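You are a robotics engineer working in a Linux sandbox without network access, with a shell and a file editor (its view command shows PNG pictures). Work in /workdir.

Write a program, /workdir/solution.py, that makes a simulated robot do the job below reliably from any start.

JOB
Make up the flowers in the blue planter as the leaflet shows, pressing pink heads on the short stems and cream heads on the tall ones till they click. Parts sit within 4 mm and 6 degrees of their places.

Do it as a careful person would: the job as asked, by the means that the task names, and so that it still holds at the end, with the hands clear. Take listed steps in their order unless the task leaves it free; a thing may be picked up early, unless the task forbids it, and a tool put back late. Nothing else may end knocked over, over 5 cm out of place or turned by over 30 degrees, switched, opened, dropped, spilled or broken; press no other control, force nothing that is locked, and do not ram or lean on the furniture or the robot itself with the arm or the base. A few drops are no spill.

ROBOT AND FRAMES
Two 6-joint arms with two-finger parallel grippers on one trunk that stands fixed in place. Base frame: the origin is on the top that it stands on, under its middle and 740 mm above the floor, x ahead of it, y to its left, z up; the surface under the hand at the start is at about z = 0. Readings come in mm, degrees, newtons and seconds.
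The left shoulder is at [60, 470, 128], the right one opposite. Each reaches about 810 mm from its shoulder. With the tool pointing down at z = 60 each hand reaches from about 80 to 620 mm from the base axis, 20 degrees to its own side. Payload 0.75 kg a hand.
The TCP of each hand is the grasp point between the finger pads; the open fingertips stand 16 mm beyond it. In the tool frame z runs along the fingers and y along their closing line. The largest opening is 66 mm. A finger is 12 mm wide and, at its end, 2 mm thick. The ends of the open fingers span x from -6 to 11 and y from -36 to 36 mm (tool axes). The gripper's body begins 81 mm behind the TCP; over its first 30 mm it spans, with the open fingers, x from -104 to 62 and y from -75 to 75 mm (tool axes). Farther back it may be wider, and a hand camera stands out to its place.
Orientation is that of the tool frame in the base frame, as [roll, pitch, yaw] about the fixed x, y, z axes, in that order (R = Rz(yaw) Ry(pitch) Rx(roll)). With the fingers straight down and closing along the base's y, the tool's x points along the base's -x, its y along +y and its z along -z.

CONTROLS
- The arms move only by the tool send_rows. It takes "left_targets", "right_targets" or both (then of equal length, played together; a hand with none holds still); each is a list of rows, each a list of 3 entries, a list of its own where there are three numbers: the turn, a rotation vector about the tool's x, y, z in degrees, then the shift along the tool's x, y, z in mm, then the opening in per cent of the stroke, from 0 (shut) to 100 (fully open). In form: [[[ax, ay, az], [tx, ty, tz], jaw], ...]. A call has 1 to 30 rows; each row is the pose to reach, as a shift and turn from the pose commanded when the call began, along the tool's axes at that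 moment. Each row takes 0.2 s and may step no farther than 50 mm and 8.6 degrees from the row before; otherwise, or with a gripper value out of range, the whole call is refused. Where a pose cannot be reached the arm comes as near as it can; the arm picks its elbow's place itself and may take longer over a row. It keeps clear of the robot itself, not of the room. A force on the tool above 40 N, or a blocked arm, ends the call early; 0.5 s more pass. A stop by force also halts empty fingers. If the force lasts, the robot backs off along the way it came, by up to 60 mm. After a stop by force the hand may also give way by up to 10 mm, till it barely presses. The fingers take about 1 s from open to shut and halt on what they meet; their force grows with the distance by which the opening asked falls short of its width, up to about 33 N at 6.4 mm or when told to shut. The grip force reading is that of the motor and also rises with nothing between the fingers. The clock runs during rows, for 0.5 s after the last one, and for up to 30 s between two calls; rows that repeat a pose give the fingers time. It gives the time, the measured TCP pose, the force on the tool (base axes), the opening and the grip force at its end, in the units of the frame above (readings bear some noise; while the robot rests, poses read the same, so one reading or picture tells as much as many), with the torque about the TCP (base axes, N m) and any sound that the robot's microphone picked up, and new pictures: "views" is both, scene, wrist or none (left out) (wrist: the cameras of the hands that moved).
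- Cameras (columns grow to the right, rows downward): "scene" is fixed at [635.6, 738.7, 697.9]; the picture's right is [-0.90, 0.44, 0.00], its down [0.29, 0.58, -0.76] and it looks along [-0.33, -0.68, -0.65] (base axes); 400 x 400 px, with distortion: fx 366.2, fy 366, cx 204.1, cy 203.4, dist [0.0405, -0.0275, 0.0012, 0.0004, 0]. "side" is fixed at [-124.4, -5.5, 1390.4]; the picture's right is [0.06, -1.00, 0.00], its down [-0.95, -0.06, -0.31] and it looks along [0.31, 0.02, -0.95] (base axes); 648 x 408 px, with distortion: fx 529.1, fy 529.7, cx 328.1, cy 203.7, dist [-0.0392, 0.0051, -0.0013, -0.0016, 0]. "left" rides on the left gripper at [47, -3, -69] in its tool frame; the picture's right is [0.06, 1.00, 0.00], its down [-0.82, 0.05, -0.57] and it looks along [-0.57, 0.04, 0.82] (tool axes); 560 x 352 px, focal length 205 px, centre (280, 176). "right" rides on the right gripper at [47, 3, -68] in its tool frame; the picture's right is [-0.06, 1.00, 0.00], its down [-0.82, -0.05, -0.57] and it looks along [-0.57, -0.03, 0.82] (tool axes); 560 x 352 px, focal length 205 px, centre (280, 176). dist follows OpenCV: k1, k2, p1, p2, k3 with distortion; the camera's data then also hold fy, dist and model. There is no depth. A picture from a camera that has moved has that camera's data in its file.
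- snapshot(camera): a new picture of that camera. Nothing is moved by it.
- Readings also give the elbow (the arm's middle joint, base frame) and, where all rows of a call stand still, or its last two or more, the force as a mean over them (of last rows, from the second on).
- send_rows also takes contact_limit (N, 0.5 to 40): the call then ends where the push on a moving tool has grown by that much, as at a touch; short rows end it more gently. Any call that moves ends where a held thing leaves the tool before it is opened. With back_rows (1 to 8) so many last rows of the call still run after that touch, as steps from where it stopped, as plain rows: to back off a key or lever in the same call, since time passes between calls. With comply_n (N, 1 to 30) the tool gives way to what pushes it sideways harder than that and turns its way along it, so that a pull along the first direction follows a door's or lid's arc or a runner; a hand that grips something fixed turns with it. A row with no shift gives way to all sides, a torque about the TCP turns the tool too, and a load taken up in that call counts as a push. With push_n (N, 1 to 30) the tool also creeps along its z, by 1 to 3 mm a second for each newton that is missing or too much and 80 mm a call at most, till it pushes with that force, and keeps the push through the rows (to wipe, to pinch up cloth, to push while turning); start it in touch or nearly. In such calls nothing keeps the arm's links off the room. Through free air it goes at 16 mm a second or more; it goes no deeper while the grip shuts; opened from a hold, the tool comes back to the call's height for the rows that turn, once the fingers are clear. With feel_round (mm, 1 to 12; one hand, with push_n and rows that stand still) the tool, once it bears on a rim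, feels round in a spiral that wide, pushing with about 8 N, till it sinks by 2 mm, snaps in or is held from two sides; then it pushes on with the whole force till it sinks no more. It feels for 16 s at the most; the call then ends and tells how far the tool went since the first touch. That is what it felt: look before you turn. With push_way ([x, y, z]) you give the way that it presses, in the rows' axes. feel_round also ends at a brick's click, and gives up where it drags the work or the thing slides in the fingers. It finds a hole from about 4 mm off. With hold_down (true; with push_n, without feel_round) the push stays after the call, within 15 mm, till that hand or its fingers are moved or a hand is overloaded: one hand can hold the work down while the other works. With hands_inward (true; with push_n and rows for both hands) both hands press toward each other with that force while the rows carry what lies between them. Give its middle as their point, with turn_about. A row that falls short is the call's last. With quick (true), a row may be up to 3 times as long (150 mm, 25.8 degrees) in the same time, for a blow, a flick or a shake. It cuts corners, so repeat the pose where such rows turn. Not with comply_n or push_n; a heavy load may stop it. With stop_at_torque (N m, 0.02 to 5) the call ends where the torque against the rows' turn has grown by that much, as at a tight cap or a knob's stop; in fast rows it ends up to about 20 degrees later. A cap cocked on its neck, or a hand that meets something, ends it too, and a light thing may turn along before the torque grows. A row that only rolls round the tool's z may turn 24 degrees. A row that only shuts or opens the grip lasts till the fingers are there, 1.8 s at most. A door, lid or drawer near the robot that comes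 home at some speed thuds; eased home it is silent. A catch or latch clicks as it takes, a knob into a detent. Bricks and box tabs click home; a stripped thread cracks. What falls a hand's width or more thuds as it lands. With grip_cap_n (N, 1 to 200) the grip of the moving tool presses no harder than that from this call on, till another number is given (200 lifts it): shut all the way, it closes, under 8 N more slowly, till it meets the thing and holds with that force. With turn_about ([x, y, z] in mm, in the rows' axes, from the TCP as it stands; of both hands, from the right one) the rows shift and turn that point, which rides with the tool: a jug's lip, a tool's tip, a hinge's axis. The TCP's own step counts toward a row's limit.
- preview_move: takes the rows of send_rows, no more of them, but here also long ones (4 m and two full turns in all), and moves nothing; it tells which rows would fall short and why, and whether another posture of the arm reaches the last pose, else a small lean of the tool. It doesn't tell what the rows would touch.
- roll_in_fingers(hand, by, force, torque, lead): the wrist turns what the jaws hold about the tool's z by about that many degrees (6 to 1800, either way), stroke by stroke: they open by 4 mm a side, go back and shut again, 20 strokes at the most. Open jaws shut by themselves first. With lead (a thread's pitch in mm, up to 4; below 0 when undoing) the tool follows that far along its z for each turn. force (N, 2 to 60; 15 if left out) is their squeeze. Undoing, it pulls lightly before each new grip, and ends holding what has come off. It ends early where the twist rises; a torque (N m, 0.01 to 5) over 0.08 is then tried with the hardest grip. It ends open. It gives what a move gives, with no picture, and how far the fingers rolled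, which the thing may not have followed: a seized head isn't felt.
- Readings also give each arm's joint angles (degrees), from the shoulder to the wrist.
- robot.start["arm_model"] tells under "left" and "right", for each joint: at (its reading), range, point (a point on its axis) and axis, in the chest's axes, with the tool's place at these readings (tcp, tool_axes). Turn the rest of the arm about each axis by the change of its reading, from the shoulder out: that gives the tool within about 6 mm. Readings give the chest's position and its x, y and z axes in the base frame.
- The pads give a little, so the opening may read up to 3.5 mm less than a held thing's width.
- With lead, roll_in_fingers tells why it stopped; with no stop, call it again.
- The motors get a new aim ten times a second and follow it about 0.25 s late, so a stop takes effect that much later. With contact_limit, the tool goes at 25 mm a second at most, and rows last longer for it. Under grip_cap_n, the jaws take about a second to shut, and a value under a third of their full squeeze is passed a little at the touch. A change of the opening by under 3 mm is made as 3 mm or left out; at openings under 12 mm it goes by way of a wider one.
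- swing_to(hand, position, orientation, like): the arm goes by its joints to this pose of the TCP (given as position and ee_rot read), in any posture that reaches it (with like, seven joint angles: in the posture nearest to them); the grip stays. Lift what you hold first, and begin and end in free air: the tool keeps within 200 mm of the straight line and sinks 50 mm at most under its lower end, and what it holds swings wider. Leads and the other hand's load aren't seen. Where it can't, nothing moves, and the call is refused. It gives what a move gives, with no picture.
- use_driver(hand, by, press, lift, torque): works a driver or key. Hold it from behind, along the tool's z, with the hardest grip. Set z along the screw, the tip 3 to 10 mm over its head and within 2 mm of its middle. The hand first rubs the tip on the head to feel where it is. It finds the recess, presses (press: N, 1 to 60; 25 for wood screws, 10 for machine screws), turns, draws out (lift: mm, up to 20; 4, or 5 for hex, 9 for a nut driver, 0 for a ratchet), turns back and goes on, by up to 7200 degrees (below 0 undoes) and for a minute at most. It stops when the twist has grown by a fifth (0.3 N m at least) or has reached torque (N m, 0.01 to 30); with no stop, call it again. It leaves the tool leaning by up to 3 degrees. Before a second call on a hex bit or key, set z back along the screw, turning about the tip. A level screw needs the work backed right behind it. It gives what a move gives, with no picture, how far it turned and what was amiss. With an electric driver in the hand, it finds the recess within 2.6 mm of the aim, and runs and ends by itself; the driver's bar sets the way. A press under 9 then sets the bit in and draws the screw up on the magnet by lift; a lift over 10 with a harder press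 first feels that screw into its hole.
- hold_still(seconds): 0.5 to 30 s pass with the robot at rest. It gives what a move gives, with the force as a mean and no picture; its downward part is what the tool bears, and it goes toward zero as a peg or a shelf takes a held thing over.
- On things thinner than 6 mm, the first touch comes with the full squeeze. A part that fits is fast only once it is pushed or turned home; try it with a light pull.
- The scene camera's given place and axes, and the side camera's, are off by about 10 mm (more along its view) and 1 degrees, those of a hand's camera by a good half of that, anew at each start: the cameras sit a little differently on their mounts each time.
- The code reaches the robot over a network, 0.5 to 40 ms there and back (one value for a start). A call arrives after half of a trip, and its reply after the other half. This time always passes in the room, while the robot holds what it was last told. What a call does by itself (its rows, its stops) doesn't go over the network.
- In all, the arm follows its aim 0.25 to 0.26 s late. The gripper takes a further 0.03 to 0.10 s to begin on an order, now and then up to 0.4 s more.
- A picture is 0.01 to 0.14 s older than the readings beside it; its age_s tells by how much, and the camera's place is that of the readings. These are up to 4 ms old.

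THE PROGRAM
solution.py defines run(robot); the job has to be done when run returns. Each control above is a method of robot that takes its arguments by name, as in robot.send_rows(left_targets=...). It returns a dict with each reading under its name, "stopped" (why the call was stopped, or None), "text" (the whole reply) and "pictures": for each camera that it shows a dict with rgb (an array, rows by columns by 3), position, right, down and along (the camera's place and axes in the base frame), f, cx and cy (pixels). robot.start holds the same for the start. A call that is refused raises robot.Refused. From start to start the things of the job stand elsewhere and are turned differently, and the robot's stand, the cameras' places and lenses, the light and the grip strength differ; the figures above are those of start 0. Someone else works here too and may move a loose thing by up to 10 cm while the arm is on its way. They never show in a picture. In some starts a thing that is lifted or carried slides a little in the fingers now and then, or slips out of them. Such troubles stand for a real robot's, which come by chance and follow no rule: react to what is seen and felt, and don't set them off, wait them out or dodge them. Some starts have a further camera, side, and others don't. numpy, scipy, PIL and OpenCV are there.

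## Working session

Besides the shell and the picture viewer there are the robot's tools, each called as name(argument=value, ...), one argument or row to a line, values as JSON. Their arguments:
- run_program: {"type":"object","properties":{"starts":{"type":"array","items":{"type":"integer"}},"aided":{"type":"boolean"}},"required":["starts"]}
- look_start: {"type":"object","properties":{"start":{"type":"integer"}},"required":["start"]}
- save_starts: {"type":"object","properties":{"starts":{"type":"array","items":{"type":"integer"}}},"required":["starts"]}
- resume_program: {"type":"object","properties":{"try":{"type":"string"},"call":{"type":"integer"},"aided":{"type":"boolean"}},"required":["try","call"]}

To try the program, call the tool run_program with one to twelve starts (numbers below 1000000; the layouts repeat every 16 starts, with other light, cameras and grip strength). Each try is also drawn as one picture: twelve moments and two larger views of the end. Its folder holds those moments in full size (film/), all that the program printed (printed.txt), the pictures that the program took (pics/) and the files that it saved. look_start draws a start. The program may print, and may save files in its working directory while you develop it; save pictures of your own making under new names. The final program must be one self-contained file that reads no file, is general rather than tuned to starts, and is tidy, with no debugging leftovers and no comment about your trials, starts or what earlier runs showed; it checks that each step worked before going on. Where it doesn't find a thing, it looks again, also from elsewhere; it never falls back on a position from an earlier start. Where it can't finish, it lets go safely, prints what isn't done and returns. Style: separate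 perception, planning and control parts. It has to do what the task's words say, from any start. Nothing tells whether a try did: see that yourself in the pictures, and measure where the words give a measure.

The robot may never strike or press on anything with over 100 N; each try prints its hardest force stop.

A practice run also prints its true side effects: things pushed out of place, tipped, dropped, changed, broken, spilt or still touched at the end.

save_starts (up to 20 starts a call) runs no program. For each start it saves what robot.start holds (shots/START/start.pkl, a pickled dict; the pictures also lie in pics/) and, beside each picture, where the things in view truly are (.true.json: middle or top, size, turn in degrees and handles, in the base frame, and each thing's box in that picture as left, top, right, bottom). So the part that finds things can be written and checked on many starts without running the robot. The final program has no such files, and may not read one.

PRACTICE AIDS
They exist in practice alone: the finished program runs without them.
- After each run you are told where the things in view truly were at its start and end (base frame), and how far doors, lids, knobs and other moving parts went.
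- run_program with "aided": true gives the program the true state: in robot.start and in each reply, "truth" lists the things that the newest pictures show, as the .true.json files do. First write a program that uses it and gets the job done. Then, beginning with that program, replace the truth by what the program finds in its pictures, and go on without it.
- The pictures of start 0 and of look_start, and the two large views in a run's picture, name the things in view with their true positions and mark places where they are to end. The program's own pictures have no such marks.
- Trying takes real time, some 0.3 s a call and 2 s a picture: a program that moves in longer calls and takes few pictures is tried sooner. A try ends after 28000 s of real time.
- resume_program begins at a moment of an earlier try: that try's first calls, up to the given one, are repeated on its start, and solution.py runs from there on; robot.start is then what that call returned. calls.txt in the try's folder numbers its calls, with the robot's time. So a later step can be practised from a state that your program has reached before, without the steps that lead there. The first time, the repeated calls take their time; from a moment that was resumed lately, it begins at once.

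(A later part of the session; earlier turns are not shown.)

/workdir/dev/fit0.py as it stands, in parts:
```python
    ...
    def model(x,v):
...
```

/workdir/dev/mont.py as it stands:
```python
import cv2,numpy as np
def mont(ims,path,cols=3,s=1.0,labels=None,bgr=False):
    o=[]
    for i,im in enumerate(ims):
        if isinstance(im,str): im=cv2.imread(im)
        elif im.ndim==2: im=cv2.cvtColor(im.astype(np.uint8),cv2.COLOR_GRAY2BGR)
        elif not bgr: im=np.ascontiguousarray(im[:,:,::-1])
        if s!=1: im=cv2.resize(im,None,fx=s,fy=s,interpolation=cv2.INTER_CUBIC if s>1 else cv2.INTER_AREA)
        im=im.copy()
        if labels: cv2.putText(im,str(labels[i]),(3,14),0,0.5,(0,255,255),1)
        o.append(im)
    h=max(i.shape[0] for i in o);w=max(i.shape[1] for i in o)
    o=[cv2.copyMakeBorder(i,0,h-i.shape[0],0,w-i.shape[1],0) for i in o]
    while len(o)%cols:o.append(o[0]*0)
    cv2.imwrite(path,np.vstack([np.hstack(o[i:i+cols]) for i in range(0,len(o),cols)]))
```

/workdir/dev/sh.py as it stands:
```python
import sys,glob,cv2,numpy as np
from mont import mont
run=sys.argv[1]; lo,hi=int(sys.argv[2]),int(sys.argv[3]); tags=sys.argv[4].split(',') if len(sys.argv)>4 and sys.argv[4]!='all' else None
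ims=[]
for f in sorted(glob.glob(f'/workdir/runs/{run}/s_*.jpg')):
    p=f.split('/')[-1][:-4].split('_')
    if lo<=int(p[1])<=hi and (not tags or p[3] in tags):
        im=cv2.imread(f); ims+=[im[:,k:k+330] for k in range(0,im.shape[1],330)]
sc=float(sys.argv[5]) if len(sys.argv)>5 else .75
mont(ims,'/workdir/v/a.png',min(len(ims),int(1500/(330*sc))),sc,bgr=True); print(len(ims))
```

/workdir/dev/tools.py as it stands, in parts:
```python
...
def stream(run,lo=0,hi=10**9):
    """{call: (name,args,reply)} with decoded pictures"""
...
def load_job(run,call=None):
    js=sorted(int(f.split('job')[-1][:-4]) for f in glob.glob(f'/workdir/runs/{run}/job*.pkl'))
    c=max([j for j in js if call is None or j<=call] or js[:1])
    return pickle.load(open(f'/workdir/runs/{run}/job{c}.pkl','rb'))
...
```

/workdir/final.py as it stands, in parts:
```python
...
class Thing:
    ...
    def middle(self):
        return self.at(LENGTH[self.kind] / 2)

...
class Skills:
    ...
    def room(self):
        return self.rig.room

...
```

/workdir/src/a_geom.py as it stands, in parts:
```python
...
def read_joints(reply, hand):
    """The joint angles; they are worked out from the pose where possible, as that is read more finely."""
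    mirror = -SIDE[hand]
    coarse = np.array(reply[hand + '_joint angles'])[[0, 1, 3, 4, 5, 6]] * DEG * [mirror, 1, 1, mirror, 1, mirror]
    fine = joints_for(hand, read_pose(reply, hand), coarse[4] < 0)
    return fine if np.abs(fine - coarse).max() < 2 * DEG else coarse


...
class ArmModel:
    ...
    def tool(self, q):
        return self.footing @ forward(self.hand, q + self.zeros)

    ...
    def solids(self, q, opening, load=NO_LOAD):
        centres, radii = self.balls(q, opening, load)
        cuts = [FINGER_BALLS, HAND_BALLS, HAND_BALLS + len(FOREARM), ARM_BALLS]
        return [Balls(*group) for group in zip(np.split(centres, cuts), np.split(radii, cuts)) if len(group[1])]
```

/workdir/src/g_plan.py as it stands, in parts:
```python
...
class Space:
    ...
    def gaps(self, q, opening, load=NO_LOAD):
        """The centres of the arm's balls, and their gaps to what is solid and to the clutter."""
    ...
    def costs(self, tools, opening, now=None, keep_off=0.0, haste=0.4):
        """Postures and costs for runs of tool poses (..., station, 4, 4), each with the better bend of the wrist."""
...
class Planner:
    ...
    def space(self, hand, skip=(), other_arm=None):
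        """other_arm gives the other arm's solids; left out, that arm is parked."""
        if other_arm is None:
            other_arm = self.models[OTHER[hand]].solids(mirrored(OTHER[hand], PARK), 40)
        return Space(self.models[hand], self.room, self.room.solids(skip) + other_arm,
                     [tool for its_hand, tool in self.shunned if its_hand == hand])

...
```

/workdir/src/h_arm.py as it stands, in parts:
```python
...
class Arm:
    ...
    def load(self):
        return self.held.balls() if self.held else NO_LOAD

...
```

```bash
cd /workdir/dev && python sh.py 034_start32 1952 1961 all 0.6; awk '$1>=1953 && $1<=1977' ../runs/034_start32/out.txt | grep "move\|off\|viewp" | cut -c1-150 | head -12; sed -n 1,340p ../src/e_find.py
```

```text
6
1954 move left [[-43 33 80 -87 88 -8] [15 -30 100 0 90 0]]
1955    off [-0.92  0.09  0.14  0.27  0.27 -0.49]
1955 move right [[56 -9 91 23 70 152]]
1956    off [ 0.28  0.29 -0.31 -0.4   0.07  0.12]
1956 move left [[-62 0 97 -34 42 48] [-64 6 97 -37 35 51]]
1957    off [ 0.31 -0.47  0.34 -0.27  0.08  0.48]
1957 viewpoint left [  1. 136.  25.]
1958 move left [[-83 5 90 26 50 -33] [-87 10 92 48 47 -64]]
1959    off [-0.09 -0.5   0.45 -0.16 -0.15 -0.11]
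1959 viewpoint left [-95.  96.  25.]
1961 move left [[15 -30 100 0 90 0]]
1962    off [-0.3  -0.25  0.36  0.13  0.39  0.19]
from d_fit import *
# ======================================================================================
# Perception: finding the parts
# ======================================================================================

LEAST_AGREEMENT = 0.35


def open_mask(view):
    """One where neither the fingers nor an arm are in the camera's way, else zero."""
    mask = clear_mask(view).astype(np.uint8)
    for hand, model in view.models.items():
        centres, radii = model.balls(view.joints[hand], view.openings[hand])
        first = HAND_BALLS if hand == view.hand else 0
        for pixel, depth, radius in zip(*view.project(centres[first:]), radii[first:]):
            if depth > radius and np.abs(pixel).max() < 2000:
                size = 1.1 * radius * view.focal / depth * np.sqrt(norm(view.local_rays(pixel)))
                cv2.circle(mask, pixel.astype(int), int(size + 2), 0, -1)
    return mask


class Evidence:
    """Tells for points in space by how many pictures a colour is borne out there, less those that deny it."""

    NEUTRAL, SCALE = 70, 200.0

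    def __init__(self, views):
        self.views, self.maps = views, {}
        for view in views:
            mask = open_mask(view)
            for colour in ('stalk', 'leaf', 'pink', 'cream', 'oak', 'blue'):
                amount = (self.SCALE * COLOURS[colour](*tints(view))).astype(np.uint8)
                self.maps.setdefault(colour, []).append(np.where(mask, amount, np.uint8(self.NEUTRAL)))
            view.cache.pop('tints')

    def support(self, colour, points, slack=0, shown=None):
        """slack widens the colour by so many pixels; shown(eye) tells which points a camera can see."""
        flat = np.zeros(((points.size // 1500 + 1) * 500, 3), np.float32)
        flat[:points.size // 3] = points.reshape(-1, 3)
        total = np.zeros(points.shape[:-1], np.float32)
        for view, image in zip(self.views, self.maps[colour]):
            if slack:
                image = cv2.dilate(image, np.ones((2 * slack + 1, 2 * slack + 1), np.uint8))
            x, y, depth = cv2.split(cv2.transform(flat.reshape(-1, 500, 3), inverse(view.camera)[:3]))
            scale = np.float32(view.focal) / np.maximum(depth, np.float32(1e-3))
            amount = cv2.remap(image, x * scale + np.float32(view.centre[0]), y * scale + np.float32(view.centre[1]),
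                               cv2.INTER_LINEAR, borderValue=self.NEUTRAL)
            vote = (amount - np.float32(self.NEUTRAL)) * np.minimum(scale * 2.3, 1) ** 2 * (depth > 40)
            total += vote.ravel()[:total.size].reshape(total.shape) * (1 if shown is None else shown(view.eye))
        return total / self.SCALE

    def peaks(self, colour, low, high, least):
        """Points of a 3 mm lattice with at least this support."""
        coarse = lattice(low, high, 9.0).reshape(-1, 3)
        coarse = coarse[self.support(colour, coarse, 4) > least]
        fine = (coarse[:, None] + lattice([-3] * 3, [3] * 3, 3.0).reshape(-1, 3)).reshape(-1, 3)
        return fine[self.support(colour, fine) > least]

    def explain(self, thing):
        """Makes the pixels that a known thing covers count neither for nor against anything else."""
        for k, view in enumerate(self.views):
            for piece in SHAPES[thing.kind]:
                pixels, depth = view.project(carry(thing.frame, piece.corners))
                if depth.min() > 20:
                    hull = cv2.convexHull(pixels.astype(np.float32)).round().astype(np.int32)
                    for images in self.maps.values():
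                        cv2.fillConvexPoly(images[k], hull, self.NEUTRAL)
                        cv2.polylines(images[k], [hull], True, self.NEUTRAL, 4)


def fit_thing(thing, views, reach, slack=1.0, screens=(), shapes=SHAPES):
    """Fits a loose thing to the views that see it best; slack scales how far it may be off."""
    def closeness(view):
        pixel, depth = view.project(thing.middle)
        return (depth > 30) * sample(clear_mask(view), pixel[None, None])[0, 0] / norm(view.eye - thing.middle)

    spread = {'planter': [4, 4, 1, 0.2, 0.2, 2], 'block': [4, 4, 2, 1, 1, 2]}.get(thing.kind, [3, 3, 3, 4, 4, 0.1])
    above = -np.inf
    if thing.kind == 'planter':
        above = thing.at(35)[2]
    elif 'stem' in thing.kind and thing.axis[2] > 0.95:
        above = thing.at(55)[2]
    best = sorted(views, key=closeness, reverse=True)[:10]
    return Fit(shapes[thing.kind], thing.frame, best, slack * np.array(spread),
               (0, 0, LENGTH[thing.kind] / 2), thing.frame[:3, :3], above=above, screens=screens).run(reach)


def refit_thing(thing, view, reach, screens):
    """Fits a loose thing to a picture from near by; a head may turn out to lie another way round."""
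    best = fit_thing(thing, [view], reach, 1.0, screens, RAISED_SHAPES)
    if 'head' in thing.kind and best.evenness < 0.8:
        bowl, least = carry(best.frame, BOWL_HEIGHT * UP), max(best.evenness + 0.12, 0.68)
        for axis in np.vstack([UP, -UP, sphere_directions(40)]):
            fit = fit_thing(Thing(thing.kind, upright_frame(bowl - BOWL_HEIGHT * axis, axis)), [view], 4, 1.5, screens,
                            RAISED_SHAPES)
            if fit.evenness > least:
                best, least = fit, fit.evenness
    return best


def best_fit(kind, frames, views, reach, slack):
    fit = max((fit_thing(Thing(kind, frame), views, reach, slack) for frame in frames), key=lambda f: f.agreement)
    return Thing(kind, fit.frame).settled(), fit.agreement


def find_box(evidence, kind, low, high, foot=0.0):
    """The planter or the block, as the patch of its colour and size; None if there is none."""
    colour, size, level = ('blue', PLANTER_SIZE, 36) if kind == 'planter' else ('oak', BLOCK_SIZE, 46)
    spots = lattice([*low[:2], foot + level], [*high[:2], foot + level], 4.0)[:, :, 0]
    support = np.clip(evidence.support(colour, spots), -2, 2)
    found = []
    for angle in np.arange(0, 180, 4) * DEG:
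        local = np.abs(lattice([-160, -160, 0], [160, 160, 0], 4.0)[:, :, 0] @ axis_turn(2, angle))
        outside = (local - size / 2)[..., :2].max(2)
        kernel = (outside < 0) - 0.6 * ((outside > 8) & (outside < 24))
        score = cv2.filter2D(support, -1, kernel / (outside < 0).sum(), borderType=cv2.BORDER_CONSTANT)
        found.append((score.max(), angle, spots.reshape(-1, 3)[score.argmax()] - level * UP))
    score, angle, centre = max(found, key=lambda entry: entry[0])
    if score < 0.7:
        return None
    frames = [pose(centre + shift * heading(angle), axis_turn(2, angle + flip))
              for shift in (0, -14, 14, -28, 28) for flip in (0, np.pi)[:1 + (kind == 'block')]]
    thing, agreement = best_fit(kind, frames, evidence.views, 10, 1.5)
    return thing if agreement > 0.25 else None


def trace_line(evidence, point):
    """The green line through a point: a point on it, its direction, and its two ends from there."""
    ways = sphere_directions(700)
    way = ways[evidence.support('stalk', point + ways[:, None] * np.arange(-6, 43, 4)[:, None]).sum(1).argmax()]
    along = np.arange(-201, 202, 3.0)
    for _ in range(3):
        across = lattice([-4, -4, 0], [4, 4, 0], 2.0).reshape(-1, 3) @ turn_between(UP, way).T
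        spots = point + along[:, None, None] * way + across
        support = evidence.support('stalk', spots)
        summed = np.cumsum(support.max(1) - 0.3 * support[len(along) // 2].max())
        first, last = summed[:len(along) // 2].argmin() + 1, len(along) // 2 + summed[len(along) // 2:].argmax()
        spots, weight = spots[first:last + 1].reshape(-1, 3), np.maximum(support[first:last + 1].ravel(), 1e-3) ** 2
        ends = point + along[[first, last], None] * way
        if along[last] - along[first] < 30:
            break
        middle = np.average(spots, 0, weight)
        way = np.linalg.eigh(np.cov(spots.T, aweights=weight))[1][:, 2]
        point = middle + (point - middle) @ way * way
    return point, way, np.sort((ends - point) @ way)


def name_rod(evidence, point, way, ends):
    """What a green line is: a sprig, a stem or (None) neither."""
    if ends[1] - ends[0] < 40:
        return None, 0
    along = np.arange(-250, 251, 2.0)
    ring = 9 * heading(np.arange(6) * np.pi / 3) @ turn_between(UP, way).T
    line = point + along[:, None] * way
    stalk, leaves = evidence.support('stalk', line), np.median(evidence.support('leaf', line[:, None] + ring), 1)
    sprigs = []
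    for sign in (1, -1):
        for foot in along[np.abs(along - ends[int(sign < 0)]) < 40]:
            height = sign * (along - foot)
            leafy = leaves[(height > 80) & (height < 110)].mean()
            bare = stalk[(height > 0) & (height < BARE_STALK)].mean() - 0.3 * stalk[np.abs(height + 7) < 7].mean()
            sprigs.append((leafy + bare, leafy, upright_frame(point + foot * way, sign * way)))
    _, leafy, frame = max(sprigs, key=lambda entry: entry[0])
    if leafy > 0.3:
        return best_fit('sprig', [frame], evidence.views, 3, 1)
    bottom, top = sorted(point + ends[:, None] * way, key=lambda end: end[2])
    way, length = unit(top - bottom), ends[1] - ends[0]
    between = (LENGTH['short stem'] + LENGTH['tall stem']) / 2
    if way[2] > 0.95 and top[2] > 120:
        kind = 'short stem' if top[2] - 7 < between else 'tall stem'
        return best_fit(kind, [upright_frame(top - LENGTH[kind] * way, way)], evidence.views, 4, 1)
    if length > 100:
        kind = 'short stem' if length < between else 'tall stem'
        frames = [upright_frame((top + bottom - sign * LENGTH[kind] * way) / 2, sign * way) for sign in (1, -1)]
        return best_fit(kind, frames, evidence.views, 4, 1)
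    return None, 0


def name_head(evidence, point, heights):
    """The head that has the point on its axis at one of these heights; None if there is no bowl."""
    axes = np.vstack([UP, -UP, sphere_directions(150)])
    axes, feet = np.vstack([axes] * len(heights)), np.vstack([point - height * axes for height in heights])
    possible = (feet + 25 * axes)[:, 2] > 10
    if not possible.any():
        return None, 0
    axes, feet = axes[possible], feet[possible]
    centres = feet + 25 * axes
    green = (evidence.support('stalk', feet + 37 * axes, 1, lambda eye: (unit(eye - centres) * axes).sum(1) > 0.45)
             + evidence.support('stalk', feet + 5 * axes, 0, lambda eye: (unit(eye - centres) * axes).sum(1) < 0.35))
    rings = np.array([15 * heading(np.arange(8) * np.pi / 4) @ turn_between(UP, axis).T for axis in axes])
    pink, cream = (evidence.support(colour, centres[:, None] + rings).mean(1) for colour in ('pink', 'cream'))
    kind, bowl = ('pink head', pink) if pink.max() > 0.5 * max(cream.max(), 1) else ('cream head', cream)
    score, frames = np.where(bowl > 0, green + bowl, -np.inf), []
    while len(frames) < 4 and score.max() > 0:
        best = score.argmax()
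        frames.append(upright_frame(feet[best], axes[best]))
        score[(axes @ axes[best] > 0.9) & (norm(feet - feet[best]) < 20)] = -np.inf
    return best_fit(kind, frames, evidence.views, 4, 1.5) if frames else (None, 0)


def find_small_parts(evidence, low, high, allowed):
    """Sprigs, stems and heads in a box of space, the clearest first; allowed(points) rules places out."""
    things = []
    for colour, size, heights in (('stalk', 8, (36, 7)), ('pink', 25, (25,))):
        spots = evidence.peaks(colour, low, high, 0.9)
        spots = spots[allowed(spots) & ((colour == 'stalk') | (spots[:, 2] < 90))]
        for _ in range(40):
            support = evidence.support(colour, spots)
            spots, support = spots[support > 0.9], support[support > 0.9]
            if not len(spots):
                break
            spot, thing, agreement = spots[support.argmax()], None, 0
            if colour == 'stalk':
                thing, agreement = name_rod(evidence, *trace_line(evidence, spot))
            if agreement < LEAST_AGREEMENT and spot[2] < 110:
                near = norm(spots - spot) < size
                thing, agreement = name_head(evidence, np.average(spots[near], 0, support[near] ** 4), heights)
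            if agreement >= LEAST_AGREEMENT and not any(thing.same_as(other) for other in things):
                things.append(thing)
                evidence.explain(thing)
            spots = spots[norm(spots - spot) > 1.7 * size]
    return things


def between_pads(kind, frame):
    """A part's frame in the tool's, as shut fingers make it: centred and, unless it is round, squared up."""
    grip = carry(inverse(frame), GRIP_POINT) * UP
    if kind == 'block':
        square = turn_between(frame[:3, 1], EY * np.sign(frame[1, 1]))
    else:
        square = turn_between(frame[:3, 2], frame[:3, 2] * [1, 'head' in kind, 1])
    return pose(carry(frame, grip) * [1, 0, 1], square @ frame[:3, :3]) @ pose(-grip)


# How a held part may have slipped, the likeliest first: how unlikely that is, its swivel between the fingers
# (degrees), and its slides along itself and toward the fingertips (mm).
SLIPS = sorted((abs(angle) / 300 + abs(slide) / 120 + out / 100, angle, slide, out) for angle, slide, out in
               itertools.product((0, -9, 9, -20, 20, -34, 34, -50, 50), (0, -5, 5, -11, 11, -19, 19), (0, 7)))


def find_held(held, hand, view, screens, by_foot):
    """Fits a held part, in its hand's tool frame, to the other hand's picture; None if that doesn't show it well.

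    by_foot asks that the part's lower end be seen as well.
    """
    tool = view.models[hand].tool(view.joints[hand])
    need = by_foot * {'block': 0, 'head': 0.3}.get(family(held.kind), 0.65)
    spread, axes = [3, 3, 3, 1.5, 4, 1], np.eye(3)
    if 'head' in held.kind:
        # A bowl may sit askew in any way, but a picture only tells its turn about the line of sight.
        spread, axes = [3, 3, 3, 1.5, 1.5, 7], turn_between(UP, carry(inverse(tool), view.eye) - held.middle)
    best, best_score = None, 0.45
    for doubt, angle, slide, out in SLIPS:
        frame = (pose(GRIP_POINT + out * UP, axis_turn(1, angle * DEG)) @ pose(-GRIP_POINT)
                 @ held.frame @ pose(slide * UP))
        fit = Fit(RAISED_SHAPES[held.kind], frame, [view], spread, carry(inverse(frame), GRIP_POINT) * UP, axes, tool,
                  screens=screens).run(5)
        score = fit.agreement * (1 - need * (1 - fit.end_seen(0))) * min(len(fit.hits) / 20, 1) - doubt
        if score > best_score:
            best, best_score = fit, score
        if best_score > max(0.65 - 2 * doubt, 0.5):
            break
    return best


def find_base(base, seat, view, screens):
    """Fits the part that another is to go into or onto, near the seat; None if the picture doesn't show it there."""
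    if 'stem' not in base.kind:
        fit = Fit(SHAPES[base.kind], base.frame, [view], [3, 3, 3, 0.4, 0.4, 1], seat, screens=screens,
                  above=base.at(LENGTH[base.kind] - 9)[2]).run(6)
        return fit if fit.agreement > 0.5 else None
    for rise in (0, -4, 4):
        fit = Fit(SHAPES[base.kind], shifted(base.frame, rise * UP), [view], [3, 3, 3, 1, 1, 0.1], seat,
                  above=carry(base.frame, seat)[2] - 40, screens=screens).run(6)
        if fit.agreement > 0.5 and fit.end_seen(seat[2]) > 0.6:
            return fit
    return None


def shows_part(view, part, screens):
    """Whether a picture shows a part where it is believed to be; None if it shows too little of that place."""
    fit = Fit(RAISED_SHAPES[part.kind], part.frame, [view], [2.5, 2.5, 2.5, 1, 1, 1], screens=screens).run(5)
    log('shows', part.kind, round(fit.agreement, 2), len(fit.hits), fit.moved[:3])  # dev
    show('fitted', (view, fit.frame, fit))  # dev
    return None if len(fit.hits) < 8 else bool(fit.agreement > 0.4)


class Gauge:
    """Where a held part's foot has to go, in its arm's own terms.

    Each picture shows both the foot and its seat, so that the errors of the camera's place cancel out;
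    what the pictures tell across their lines of sight is put together.
    """

    def __init__(self, held, base, seat):
        self.part, self.base, self.seat = Thing(held.kind, held.frame), Thing(base.kind, base.frame), seat
        self.foot, self.goal, self.last = held.at(0), carry(base.frame, seat), None
        self.doubt = (3 + 0.025 * norm(self.foot)) ** 2 * np.eye(3)

    @property
    def spread(self):
        """How far the goal may be off sideways."""
        return np.sqrt(np.linalg.eigvalsh(self.doubt[:2, :2])[1])

    def add(self, eye, part, base):
        """Takes in the fits of the part and of its base to one picture."""
        tool = part.carrier
        foot, axes = carry(tool, self.foot), tool[:3, :3]
        if self.last is not None:
            self.doubt += (0.1 + 0.015 * norm(foot - self.last)) ** 2 * np.eye(3)
        across = upright_frame(foot, foot - eye)[:3, :2].T
        news = across @ (foot - (tool @ part.frame)[:3, 3] + carry(base.frame, self.seat) - self.goal)
        noise = axes @ part.doubt_at(np.zeros(3)) @ axes.T + base.doubt_at(self.seat)
        noise = across @ noise @ across.T + np.diag([0.6, 0.15]) ** 2
        if news @ np.linalg.solve(across @ self.doubt @ across.T + noise, news) > 20:
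            log('   surprise', news)  # dev
            self.doubt += 9 * np.eye(3)
        gain = self.doubt @ across.T @ np.linalg.inv(across @ self.doubt @ across.T + noise)
        self.goal, self.doubt, self.last = self.goal + gain @ news, self.doubt - gain @ across @ self.doubt, foot
        self.part.frame, self.base.frame = part.frame, base.frame
        log('   goal', self.goal, 'change', gain @ news, 'sd', self.spread, 'tilt', (tool @ part.frame)[:2, 2] / DEG)  # dev

    def depth(self, tool):
        """How far below its seat the foot is."""
        return self.goal[2] - carry(tool, self.foot)[2]

    def aside(self, tool):
        """How far beside its seat the foot is."""
        return (carry(tool, self.foot) - self.goal) * [1, 1, 0]

    def over_seat(self, tool, height):
        """The tool pose that holds the part upright so high over its seat; a block also lines up with its base."""
        axes = (tool @ self.part.frame)[:3, :3]
        change = turn_between(axes[:, 2], UP)
        if self.part.kind == 'block':
            change = axis_turn(2, wrap(bearing(self.base.frame[:3, 0]) - bearing(change @ axes[:, 0]), np.pi)) @ change
        return pose(self.goal + height * UP, change @ tool[:3, :3]) @ pose(-self.foot)
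```

View /workdir/v/a.png

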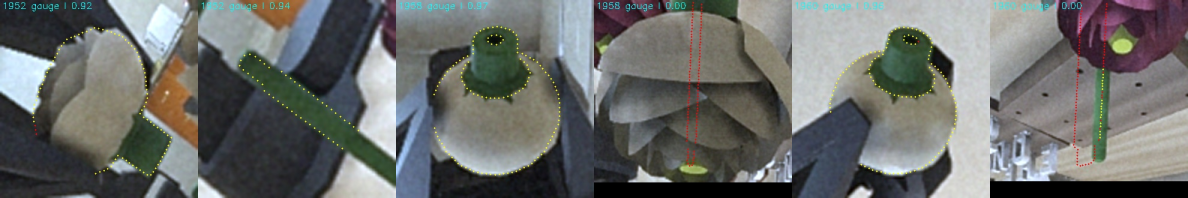

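```bash
cd /workdir/dev && grep -n "def stream" -A12 tools.py | head -30; cat > t51.py <<'E'
"""planter truth over calls: t51 RUN lo hi [name]"""
from tools import *
run,lo,hi=sys.argv[1],int(sys.argv[2]),int(sys.argv[3]); name=sys.argv[4] if len(sys.argv)>4 else 'planter'
f=open(f'/workdir/runs/{run}/log.pkl','rb'); last=None
while True:
    try: c,n,k,d=pickle.load(f)
    except EOFError: break
    if c>hi: break
    if c<lo: continue
    T=d.get('truth'); T=T['things'] if isinstance(T,dict) else T or []
    p=[(np.round(a['centre']).tolist(),a['yaw'],a['tilt']) for a in T if name in a['name']]
    if p and p!=last: print(c,n,p); last=p
    if '-v' in sys.argv and n!='snapshot': print('   ',c,list(k)[0][:5],np.round(d['left_position']),np.round(d['left_force']),np.round(d['right_position']),np.round(d['right_force']),d['right_width'])
E
python t51.py 034_start32 1900 2022; python t51.py 034_start32 1952 1980 planter -v | head -24
```

```text
71:def stream(run,lo=0,hi=10**9):
72-    """{call: (name,args,reply)} with decoded pictures"""
73-    out={}
74-    with open(f'/workdir/runs/{run}/log.pkl','rb') as f:
75-        while True:
76-            try: c,n,k,d=pickle.load(f)
77-            except EOFError: break
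78-            if c>hi: break
79-            if c>=lo:
80-                d['pictures']={h:dict(p,rgb=cv2.imdecode(p['rgb'],1)) for h,p in d['pictures'].items()}
81-                out[c]=(n,k,d)
82-    return out
83-def load_job(run,call=None):
1900 send_rows [([211.0, 29.0, 22.0], -92.0, 0)]
1962 send_rows [([300.0, 35.0, 22.0], -54.0, 0)]
1965 send_rows [([299.0, 34.0, 25.0], -54.0, 5)]
1967 send_rows [([300.0, 35.0, 22.0], -54.0, 0)]
1979 send_rows [([303.0, 37.0, 27.0], -54.0, 7)]
1980 send_rows [([304.0, 37.0, 28.0], -54.0, 9)]
1982 send_rows [([301.0, 35.0, 22.0], -54.0, 0)]
1993 send_rows [([301.0, 35.0, 23.0], -54.0, 1)]
1994 send_rows [([302.0, 36.0, 24.0], -54.0, 3)]
1996 send_rows [([301.0, 35.0, 22.0], -54.0, 0)]
2000 send_rows [([303.0, 37.0, 25.0], -54.0, 5)]
2002 swing_to [([303.0, 37.0, 25.0], -54.0, 4)]
2003 send_rows [([310.0, 31.0, 22.0], -54.0, 0)]
2004 send_rows [([311.0, 31.0, 22.0], -54.0, 0)]
1952 snapshot [([211.0, 29.0, 22.0], -92.0, 0)]
    1953 right [281. -13. 187.] [-1.  0.  1.] [215. -77. 235.] [ 0. -1. -2.] 41.6
    1954 right [281. -13. 187.] [-1.  1.  0.] [215. -78. 290.] [-2. -4. -3.] 41.6
    1955 left_ [304. 532. 331.] [4. 1. 3.] [216. -78. 290.] [-2. -3. -2.] 41.6
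    1956 right [303. 532. 331.] [2. 1. 2.] [226. -96. 311.] [2. 4. 2.] 41.6
    1957 left_ [227. -28. 223.] [ 0. -1.  2.] [226. -97. 311.] [3. 3. 2.] 41.6
    1959 left_ [196. -38. 224.] [1. 0. 2.] [226. -98. 311.] [2. 2. 1.] 41.6
    1961 right [195. -38. 224.] [-0. -0.  2.] [226. -98. 311.] [ 2.  2. -0.] 41.6
1962 send_rows [([300.0, 35.0, 22.0], -54.0, 0)]
    1962 left_ [301. 534. 331.] [3. 1. 1.] [226. -98. 312.] [2. 3. 1.] 41.6
    1963 right [300. 534. 331.] [2. 1. 1.] [ 304. -530.  334.] [ 2. -0.  2.] 41.6
    1964 right [300. 534. 331.] [1. 0. 1.] [ 300. -534.  333.] [ 4. -0.  2.] 41.6
1965 send_rows [([299.0, 34.0, 25.0], -54.0, 5)]
    1965 left_ [274.   4. 200.] [-2.  7. -3.] [ 299. -534.  333.] [2. 0. 1.] 41.6
1967 send_rows [([300.0, 35.0, 22.0], -54.0, 0)]
    1967 left_ [ 97.  56. 189.] [-0. -5.  1.] [ 299. -534.  333.] [ 1. -1.  1.] 41.6
    1969 left_ [159. -84. 264.] [-2.  7. -4.] [ 298. -535.  333.] [2. 0. 1.] 41.6
    1971 left_ [ 321. -186.  374.] [ 1. -1.  1.] [ 298. -535.  333.] [ 2. -0.  1.] 41.6
    1972 left_ [328. -55. 187.] [  4. -13.  14.] [ 298. -535.  333.] [3. 0. 0.] 41.6
    1974 left_ [484. 554. 423.] [3. 0. 3.] [ 298. -535.  333.] [ 2. -0.  1.] 41.6
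    1975 left_ [305. 536. 333.] [ 3. -0.  3.] [ 298. -535.  333.] [ 0. -0. -0.] 41.6
    1976 right [304. 536. 332.] [2. 1. 1.] [308. -48. 276.] [-0.  0.  2.] 41.6
    1977 right [304. 536. 332.] [-0. -0.  2.] [316.   7. 186.] [ 0. -1.  6.] 41.3
    1978 hand [304. 536. 332.] [-0.  1.  1.] [316.   6. 186.] [2. 2. 4.] 41.3
```

```bash
cd /workdir/dev && cat > t52.py <<'E'
from tools import *
job=load_job('034_start32',1836); rig=job.rig
print([(t.kind[:7],t.middle.round().tolist()) for t in rig.room.things if t.fitted and ('cream' in t.kind or 'tall' in t.kind)])
S=stream('034_start32',1950,1962)
m=rig.arms['left'].model; sp=rig.planner.space('left')
def gap(q):
    c,h,s=sp.gaps(q,66.0); k=h.argmin(1); return [(round(h[i,k[i]]),int(k[i])) for i in range(len(q))]
q0=read_joints(S[1954][2],'left'); print((q0/DEG).round(),gap(q0[None]))
a=np.array([-43,33,80,-87,88,-8])*DEG
print(gap(np.linspace(q0,a,12))); print(m.tool(np.linspace(q0,a,5))[:,:3,3].round())
print(gap(np.linspace(a,PARK,12)))
b,c=np.array([[-62,0,97,-34,42,48],[-64,6,97,-37,35,51]])*DEG
print(gap(np.linspace(PARK,b,12)),gap(np.linspace(b,c,5)),(m.tool(c)@m.mount)[:3,3])
ims=[S[k][2]['pictures']['left']['rgb'] for k in (1952,1958,1960)]
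cv2.imwrite('/workdir/v/a.png',np.hstack(ims)[...,::-1])
for k in range(1950,1963): print(k,S[k][2]['clock'],S[k][2].get('heard'),end='; ')
E
python t52.py
```

```text
[('tall st', [229.0, 136.0, 99.0]), ('tall st', [226.0, 64.0, 99.0]), ('tall st', [224.0, -9.0, 99.0]), ('tall st', [221.0, -81.0, 99.0]), ('cream h', [229.0, 136.0, 200.0]), ('cream h', [226.0, 64.0, 200.0]), ('cream h', [224.0, -9.0, 200.0])]
[-43.  35.  82. -87.  88.  -3.] [(26, 5)]
[(26, 5), (27, 5), (27, 5), (25, 5), (24, 5), (22, 5), (20, 5), (19, 5), (17, 5), (16, 5), (15, 5), (14, 5)]
[[282. -19. 186.]
 [283. -19. 194.]
 [283. -18. 201.]
 [284. -18. 209.]
 [284. -18. 217.]]
[(14, 5), (34, 50), (34, 50), (34, 50), (34, 50), (34, 50), (34, 50), (34, 50), (34, 50), (34, 50), (34, 50), (34, 50)]
[(34, 50), (34, 50), (34, 50), (34, 50), (34, 50), (34, 50), (34, 50), (34, 50), (34, 50), (34, 50), (34, 50), (34, 50)] [(34, 50), (32, 4), (26, 72), (15, 72), (5, 72)] [222.75  50.47 239.08]
1950 3322.6 None; 1951 3323.9 None; Traceback (most recent call last):
  File "/workdir/dev/t52.py", line 16, in <module>
    for k in range(1950,1963): print(k,S[k][2]['clock'],S[k][2].get('heard'),end='; ')
                                       ~~~~~~~^^^^^^^^^
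KeyError: 'clock'
```

View /workdir/v/a.png

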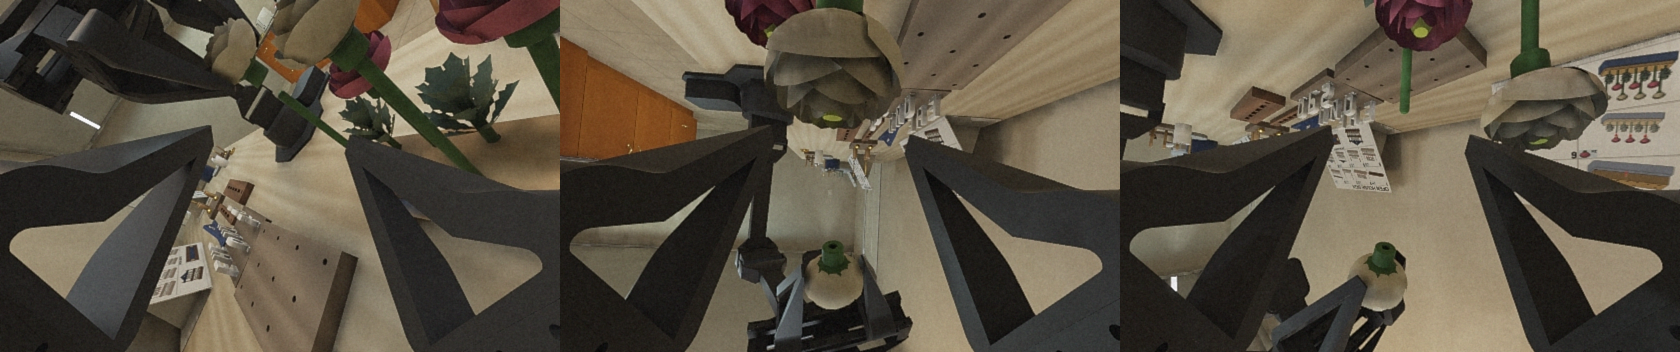

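```bash
cd /workdir/dev && sed -n 122,204p ../src/f_room.py; awk '$1>=1836 && $1<=1960' ../runs/034_start32/out.txt | grep "goal\|surprise" | cut -c1-100
```

```text
class Room:
    """The parts, and everything else that the arms have to keep clear of."""

    # The robot's own post, which leans back, with its foot and its head, and the plates under the arms.
    TRUNK = [Solid(pose([-78, 0, 310], axis_turn(1, -18 * DEG)), [0, 0, 270], 26),
             Solid(pose([0, 0, 20]), [0, 0, 35], 47), Solid(pose([-125, 0, 650]), [45, 20, 50], 30),
             *(Solid(pose(shoulder(hand) * [1, 1, 0]), [78, 78, 8], 14) for hand in SIDE)]

    def __init__(self, views):
        self.things, self.rack, self.clutter, self.unknown = [], None, None, None
        self.sheets = find_sheets(feature_cloud(views))
        self.covered = ndimage.binary_opening(~bare_table(views), np.ones((7, 7)))

    def may_hold_part(self, points):
        return (clearance(self.sheets, points, 20) > 12) & (norm(points[:, :2]) > 50)

    def mark_out(self):
        """Tells the parts from the clutter, and the work area round them from the unknown beyond it."""
        racked = [thing for thing in self.things if 'stem' in thing.kind and thing.axis[2] > 0.9 and not thing.fitted]
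        rack = find_rack(racked, self.rack)
        if rack is not None:
            self.rack = rack
            self.covered &= ~cells_round(carry(rack, RACK_SIZE * lattice([-0.5] * 3, [0.5] * 3, 1).reshape(-1, 3)), 20)
        for thing in self.things:
            if thing not in racked:
                self.covered &= ~cells_round(thing.corners, 15)
        self.covered = ndimage.binary_opening(self.covered, np.ones((6, 6)))
        if racked and rack is None:
            self.covered |= cells_round(np.array([thing.at(0) for thing in racked]), 28)
        corners = np.vstack([thing.corners for thing in self.things] + [[shoulder(hand) for hand in SIDE]])
        known = cells_round(corners, 190) & (PLAN[..., 0] < max(corners[:, 0].max() + 35, 620)) | (PLAN[..., 0] < 300)
        self.clutter, self.unknown = Footprint(self.covered, CLUTTER_HEIGHT), Footprint(~known, SAFE_HEIGHT)

    def solids(self, skip=()):
        """Everything but the table and the clutter."""
        rack = [] if self.rack is None else [Solid(shifted(self.rack, RACK_SIZE * UP / 2), RACK_SIZE / 2)]
        return (self.TRUNK + self.sheets + rack + [self.unknown]
                + [solid for thing in self.things if thing not in skip for solid in thing.solids()])

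    def of_kind(self, kind):
        return [thing for thing in self.things if thing.kind == kind]

    def arrangement(self):
        """The planter and all that has been fitted into it."""
        return [thing for thing in self.things if thing.fitted or thing.kind == 'planter']

    def move_arrangement(self, thing, frame):
        """Moves the whole arrangement so that one of its parts gets this frame."""
        change = frame @ inverse(thing.frame)
        for member in self.arrangement():
            member.frame = change @ member.frame

    def take_in(self, views, low, high, in_hand=()):
        """Finds anew the loose parts whose middles lie in a box of space; in_hand names the kinds that are held."""
        def inside(thing):
            return np.all((thing.middle[:2] > low[:2]) & (thing.middle[:2] < high[:2]))

        evidence = Evidence(views)
        seated = any(block.fitted for block in self.of_kind('block'))
        for kind in ('block',) if seated else ('planter', 'block'):
            known = self.of_kind(kind)
            if kind in in_hand or known and not inside(known[0]):
                continue
            found = find_box(evidence, kind, low - 150, high + 150, PLANTER_FLOOR * seated)
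            if found and known and known[0] in self.arrangement():
                self.move_arrangement(known[0], laid_level(found.frame, known[0].frame))
            elif found or kind == 'block' and not seated:
                self.things = [thing for thing in self.things if thing not in known] + [found] * bool(found)
        self.things = [thing for thing in self.things
                       if thing.fitted or thing.kind in ('planter', 'block') or not inside(thing)]
        for thing in self.things:
            if thing.kind not in ('planter', 'block'):
                evidence.explain(thing)
        for found in find_small_parts(evidence, low, high, self.may_hold_part):
            if not any(found.same_as(thing) for thing in self.things):
                self.things.append(found)


def laid_level(frame, like):
    """The frame, level and at the height of another, and turned half round if that is more like it."""
    angle = bearing(like[:3, 0]) + wrap(bearing(frame[:3, 0]) - bearing(like[:3, 0]), np.pi)
    return pose([*frame[:2, 3], like[2, 3]], axis_turn(2, angle))
1851    goal [221.1 -81.3 188.2] change [-0.1 -0.2 -1.4] sd 3.65 tilt [ 3.  -7.6]
1854    goal [221.4 -82.5 189. ] change [ 0.3 -1.2  0.9] sd 3.24 tilt [-0.12  0.13]
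1857    goal [220.5 -81.1 189. ] change [-0.8  1.5 -0. ] sd 0.46 tilt [-3.1  6.1]
1862    goal [220.5 -81.  189. ] change [-0.03  0.06 -0.02] sd 0.46 tilt [-0.55  0.85]
1883    goal [220.3 -80.6 188.9] change [-0.22  0.38 -0.1 ] sd 0.53 tilt [-1.3  0. ]
1892    goal [222.1 -81.2 185.1] change [ 1.   0.1 -4.5] sd 3.74 tilt [ 1.1 -1.6]
1895    goal [221.6 -81.5 185.1] change [-0.49 -0.32 -0.01] sd 3.23 tilt [-0.43  0.01]
1898    goal [220.8 -80.1 185. ] change [-0.8  1.4 -0.1] sd 0.44 tilt [-0.71  0.72]
1904    goal [220.8 -80.2 185. ] change [ 0.04 -0.06 -0.05] sd 0.47 tilt [ 0.27 -0.56]
1920    goal [221.1 -80.6 185. ] change [ 0.24 -0.4  -0.05] sd 0.52 tilt [-0.28 -0.72]
1929    goal [221.9 -80.2 186.3] change [ 1.2  0.8 -3.3] sd 3.7 tilt [ 2.1 -3.3]
1932    goal [221.2 -80.4 185.8] change [-0.78 -0.16 -0.57] sd 3.07 tilt [-0.8 -1. ]
1935    goal [221.1 -80.3 185.4] change [-0.04  0.02 -0.36] sd 0.47 tilt [-0.99 -0.56]
1943    goal [221.  -80.3 185.3] change [-0.12  0.07 -0.16] sd 0.44 tilt [ 1.2 -0.3]
1952    goal [220.5 -80.  185.1] change [-0.47  0.28 -0.12] sd 0.52 tilt [ 0.   -0.19]
```

```bash
cd /workdir/dev && cat > t52.py <<'E'
from tools import *
job=load_job('034_start32',1836); rig=job.rig
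S=stream('034_start32',1950,1962)
m=rig.arms['left'].model
for k in (1951,1957,1959):
    q=read_joints(S[k][2],'left'); qr=read_joints(S[k][2],'right')
    sp=rig.planner.space('left',(),rig.arms['right'].model.solids(qr,42))
    c,h,s=sp.gaps(q[None],66.0); print(k,(q/DEG).round(),h[0,:FINGER_BALLS].min(),h[0,FINGER_BALLS:].min(),s.min(),sp.costs(m.tool(q)[None,None],66.0,None,22)[1],(m.tool(q)@m.mount)[:3,3])
sp=rig.planner.space('left')
c,h,s=sp.gaps(np.linspace(q,PARK,25),66.0); print(h.min(1).round())
print([(t.kind[:7],t.fitted,t.middle.round().tolist()) for t in rig.room.things if 'cream' in t.kind])
print(job.done[('cream head',8)] in rig.room.things)
E
python t52.py; grep -n "INSPECT\|found" ../runs/034_start32/out.txt | tail -3 | cut -c1-200; awk '$1>=1836 && $1<=1847' ../runs/034_start32/out.txt | grep -v creep | cut -c1-140
```

```text
1951 [-43.  35.  82. -88.  87.  -3.] 26.59601724649135 41.0 42.0 [1.98] [301.59  58.61 218.46]
1957 [-64.   6.  98. -37.  35.  52.] 18.621890391609515 2.002887234086714 42.0 [90.55] [223.37  52.57 236.25]
1959 [-87.  10.  93.  48.  47. -64.] -1.854001891454649 41.0 42.0 [202.89] [126.81  12.75 235.82]
[-2. 13. 15. 29. 34. 34. 34. 34. 34. 34. 34. 34. 34. 34. 34. 34. 34. 34. 34. 34. 34. 34. 34. 34. 34.]
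[('cream h', True, [229.0, 136.0, 200.0]), ('cream h', True, [226.0, 64.0, 200.0]), ('cream h', True, [224.0, -9.0, 200.0]), ('cream h', False, [380.0, -2.0, 20.0])]
True
1374:1287 found [[cream head [512. 160.  22.] [-0.56  0.04 -0.83]] [cream head [566. 238.  25.] [ 0.38  0.26 -0.88]]]
2039:1836 INSPECT []
2203:1975 found []
1836    off [-0.02 -0.71  0.08  0.21  0.33 -0.02]
1836 shows block 0.81 70 [ 2.7 -0.8  0.4]
1836 shows block 0.62 109 [ 1.3  0.8 -2.2]
1836 shows block 0.67 45 [ 2.7 -0.6 -1. ]
1836 shows sprig 0 2 [ 0.33 -0.01 -0.  ]
1836 shows sprig 1 10 [ 0.  -3.7 -0. ]
1836 shows sprig 1 6 [ 2.3 -1.4 -0. ]
1836 shows sprig 0 0 [0. 0. 0.]
1836 shows sprig 1 9 [-0.14 -0.69 -0.  ]
1836 shows sprig 1 6 [ 2.1 -1.7 -0. ]
1836 shows sprig 0 0 [0. 0. 0.]
1836 shows sprig 0.99 9 [ 0.5  1.4 -0. ]
1836 shows sprig 1 6 [ 0.5  -0.59 -0.  ]
1836 shows sprig 0 0 [0. 0. 0.]
1836 shows sprig 0.98 9 [ 1.5  2.5 -0. ]
1836 shows sprig 0.8 5 [-0.7  1.3 -0. ]
1836 shows short stem 0.98 15 [ 1.7 -0.1 -0. ]
1836 shows short stem 0.98 48 [-0.2 -2.5 -0. ]
1836 shows short stem 0.93 15 [ 2.1 -1.5 -0. ]
1836 shows short stem 0.84 1 [-0.66  0.03 -0.  ]
1836 shows short stem 1 45 [0.08 0.26 0.  ]
1836 shows short stem 0.99 28 [ 1.4 -1.3 -0. ]
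1836 shows short stem 0 0 [0. 0. 0.]
1836 shows short stem 0.98 43 [ 1.2  2.4 -0. ]
1836 shows short stem 0.92 38 [-0.09  0.16 -0.  ]
1836 shows pink head 0.93 55 [ 2.8 -0.8  0.8]
1836 shows pink head 1 41 [-0.5 -3.  -1.6]
1836 shows pink head 0.8 53 [ 2.7 -2.  -0.3]
1836 shows pink head 0.85 45 [ 2.5 -0.1 -0.3]
1836 shows pink head 0.94 38 [-0.4 -0.3 -1.7]
1836 shows pink head 0.94 54 [ 1.5 -1.1  0.4]
1836 shows pink head 0.77 30 [ 1.4  0.2 -0.9]
1836 shows pink head 0.98 37 [ 0.5  1.7 -1.9]
1836 shows pink head 0.94 58 [0.2 1.  0.9]
1836 shows tall stem 0.97 75 [3.3 0.4 0. ]
1836 shows tall stem 0.97 34 [ 0. -3. -0.]
1836 shows tall stem 0.7 24 [ 2.1 -1.5 -0. ]
1836 shows tall stem 0.98 29 [2.6 0.2 0. ]
1836 shows tall stem 0.88 30 [-0.07 -0.49 -0.  ]
1836 shows tall stem 1 16 [ 0.08 -0.08  0.  ]
1836 shows tall stem 1 2 [-0.59 -0.02 -0.  ]
1836 shows tall stem 0.92 36 [0.28 0.75 0.01]
1836 shows tall stem 0.74 26 [ 0.54 -0.71 -0.01]
1836 shows tall stem 1 3 [ 1.5  0.1 -0. ]
1836 shows tall stem 0.71 39 [ 1.1  2.1 -0.1]
1836 shows tall stem 1 47 [-1.2  1.4 -1. ]
1836 shows cream head 0.89 76 [ 2.2 -0.9  1.5]
1836 shows cream head 0.83 36 [-0.1 -3.4 -1.2]
1836 shows cream head 0.63 42 [ 2.  -1.4 -0.1]
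1836 shows cream head 0.9 51 [-1.3  0.2 -0.6]
1836 shows cream head 0.9 34 [-0.3 -0.6 -1.5]
1836 shows cream head 0.91 43 [-0.43  0.3  -0.26]
1836 shows cream head 0.93 29 [2.5 0.  0.2]
1836 shows cream head 0.86 34 [-0.7 -1.2 -1.8]
1836 shows cream head 0.97 55 [ 1.9 -2.2  0.3]
1836 INSPECT []
1836 STEP cream head 10 t=3140 cpu=244 mb=467
1836 PICK cream head [380.  -2.  20.] right 0.8 1.1  
1836 move right [[15 -30 80 4 80 56] [53 30 72 8 62 153]]
1837    off [ 0.11 -0.58  0.63 -0.05 -0.61  0.21]
1838 confirm cream head 0.93 103 [-0.98 -0.17  0.76] [ 0.08 -0.02 -0.  ]
1841 confirm cream head 0.91 129 [-0.13 -0.17  0.84] [ 0.05  0.05 -0.  ]
1843 confirm cream head 0.93 150 [-0.09  0.24  0.09] [-0.47  0.27 -0.  ]
1847 closed 41.6 33 [-1.2 -0.  26.5] [ 0.26  0.   -0.97]
```

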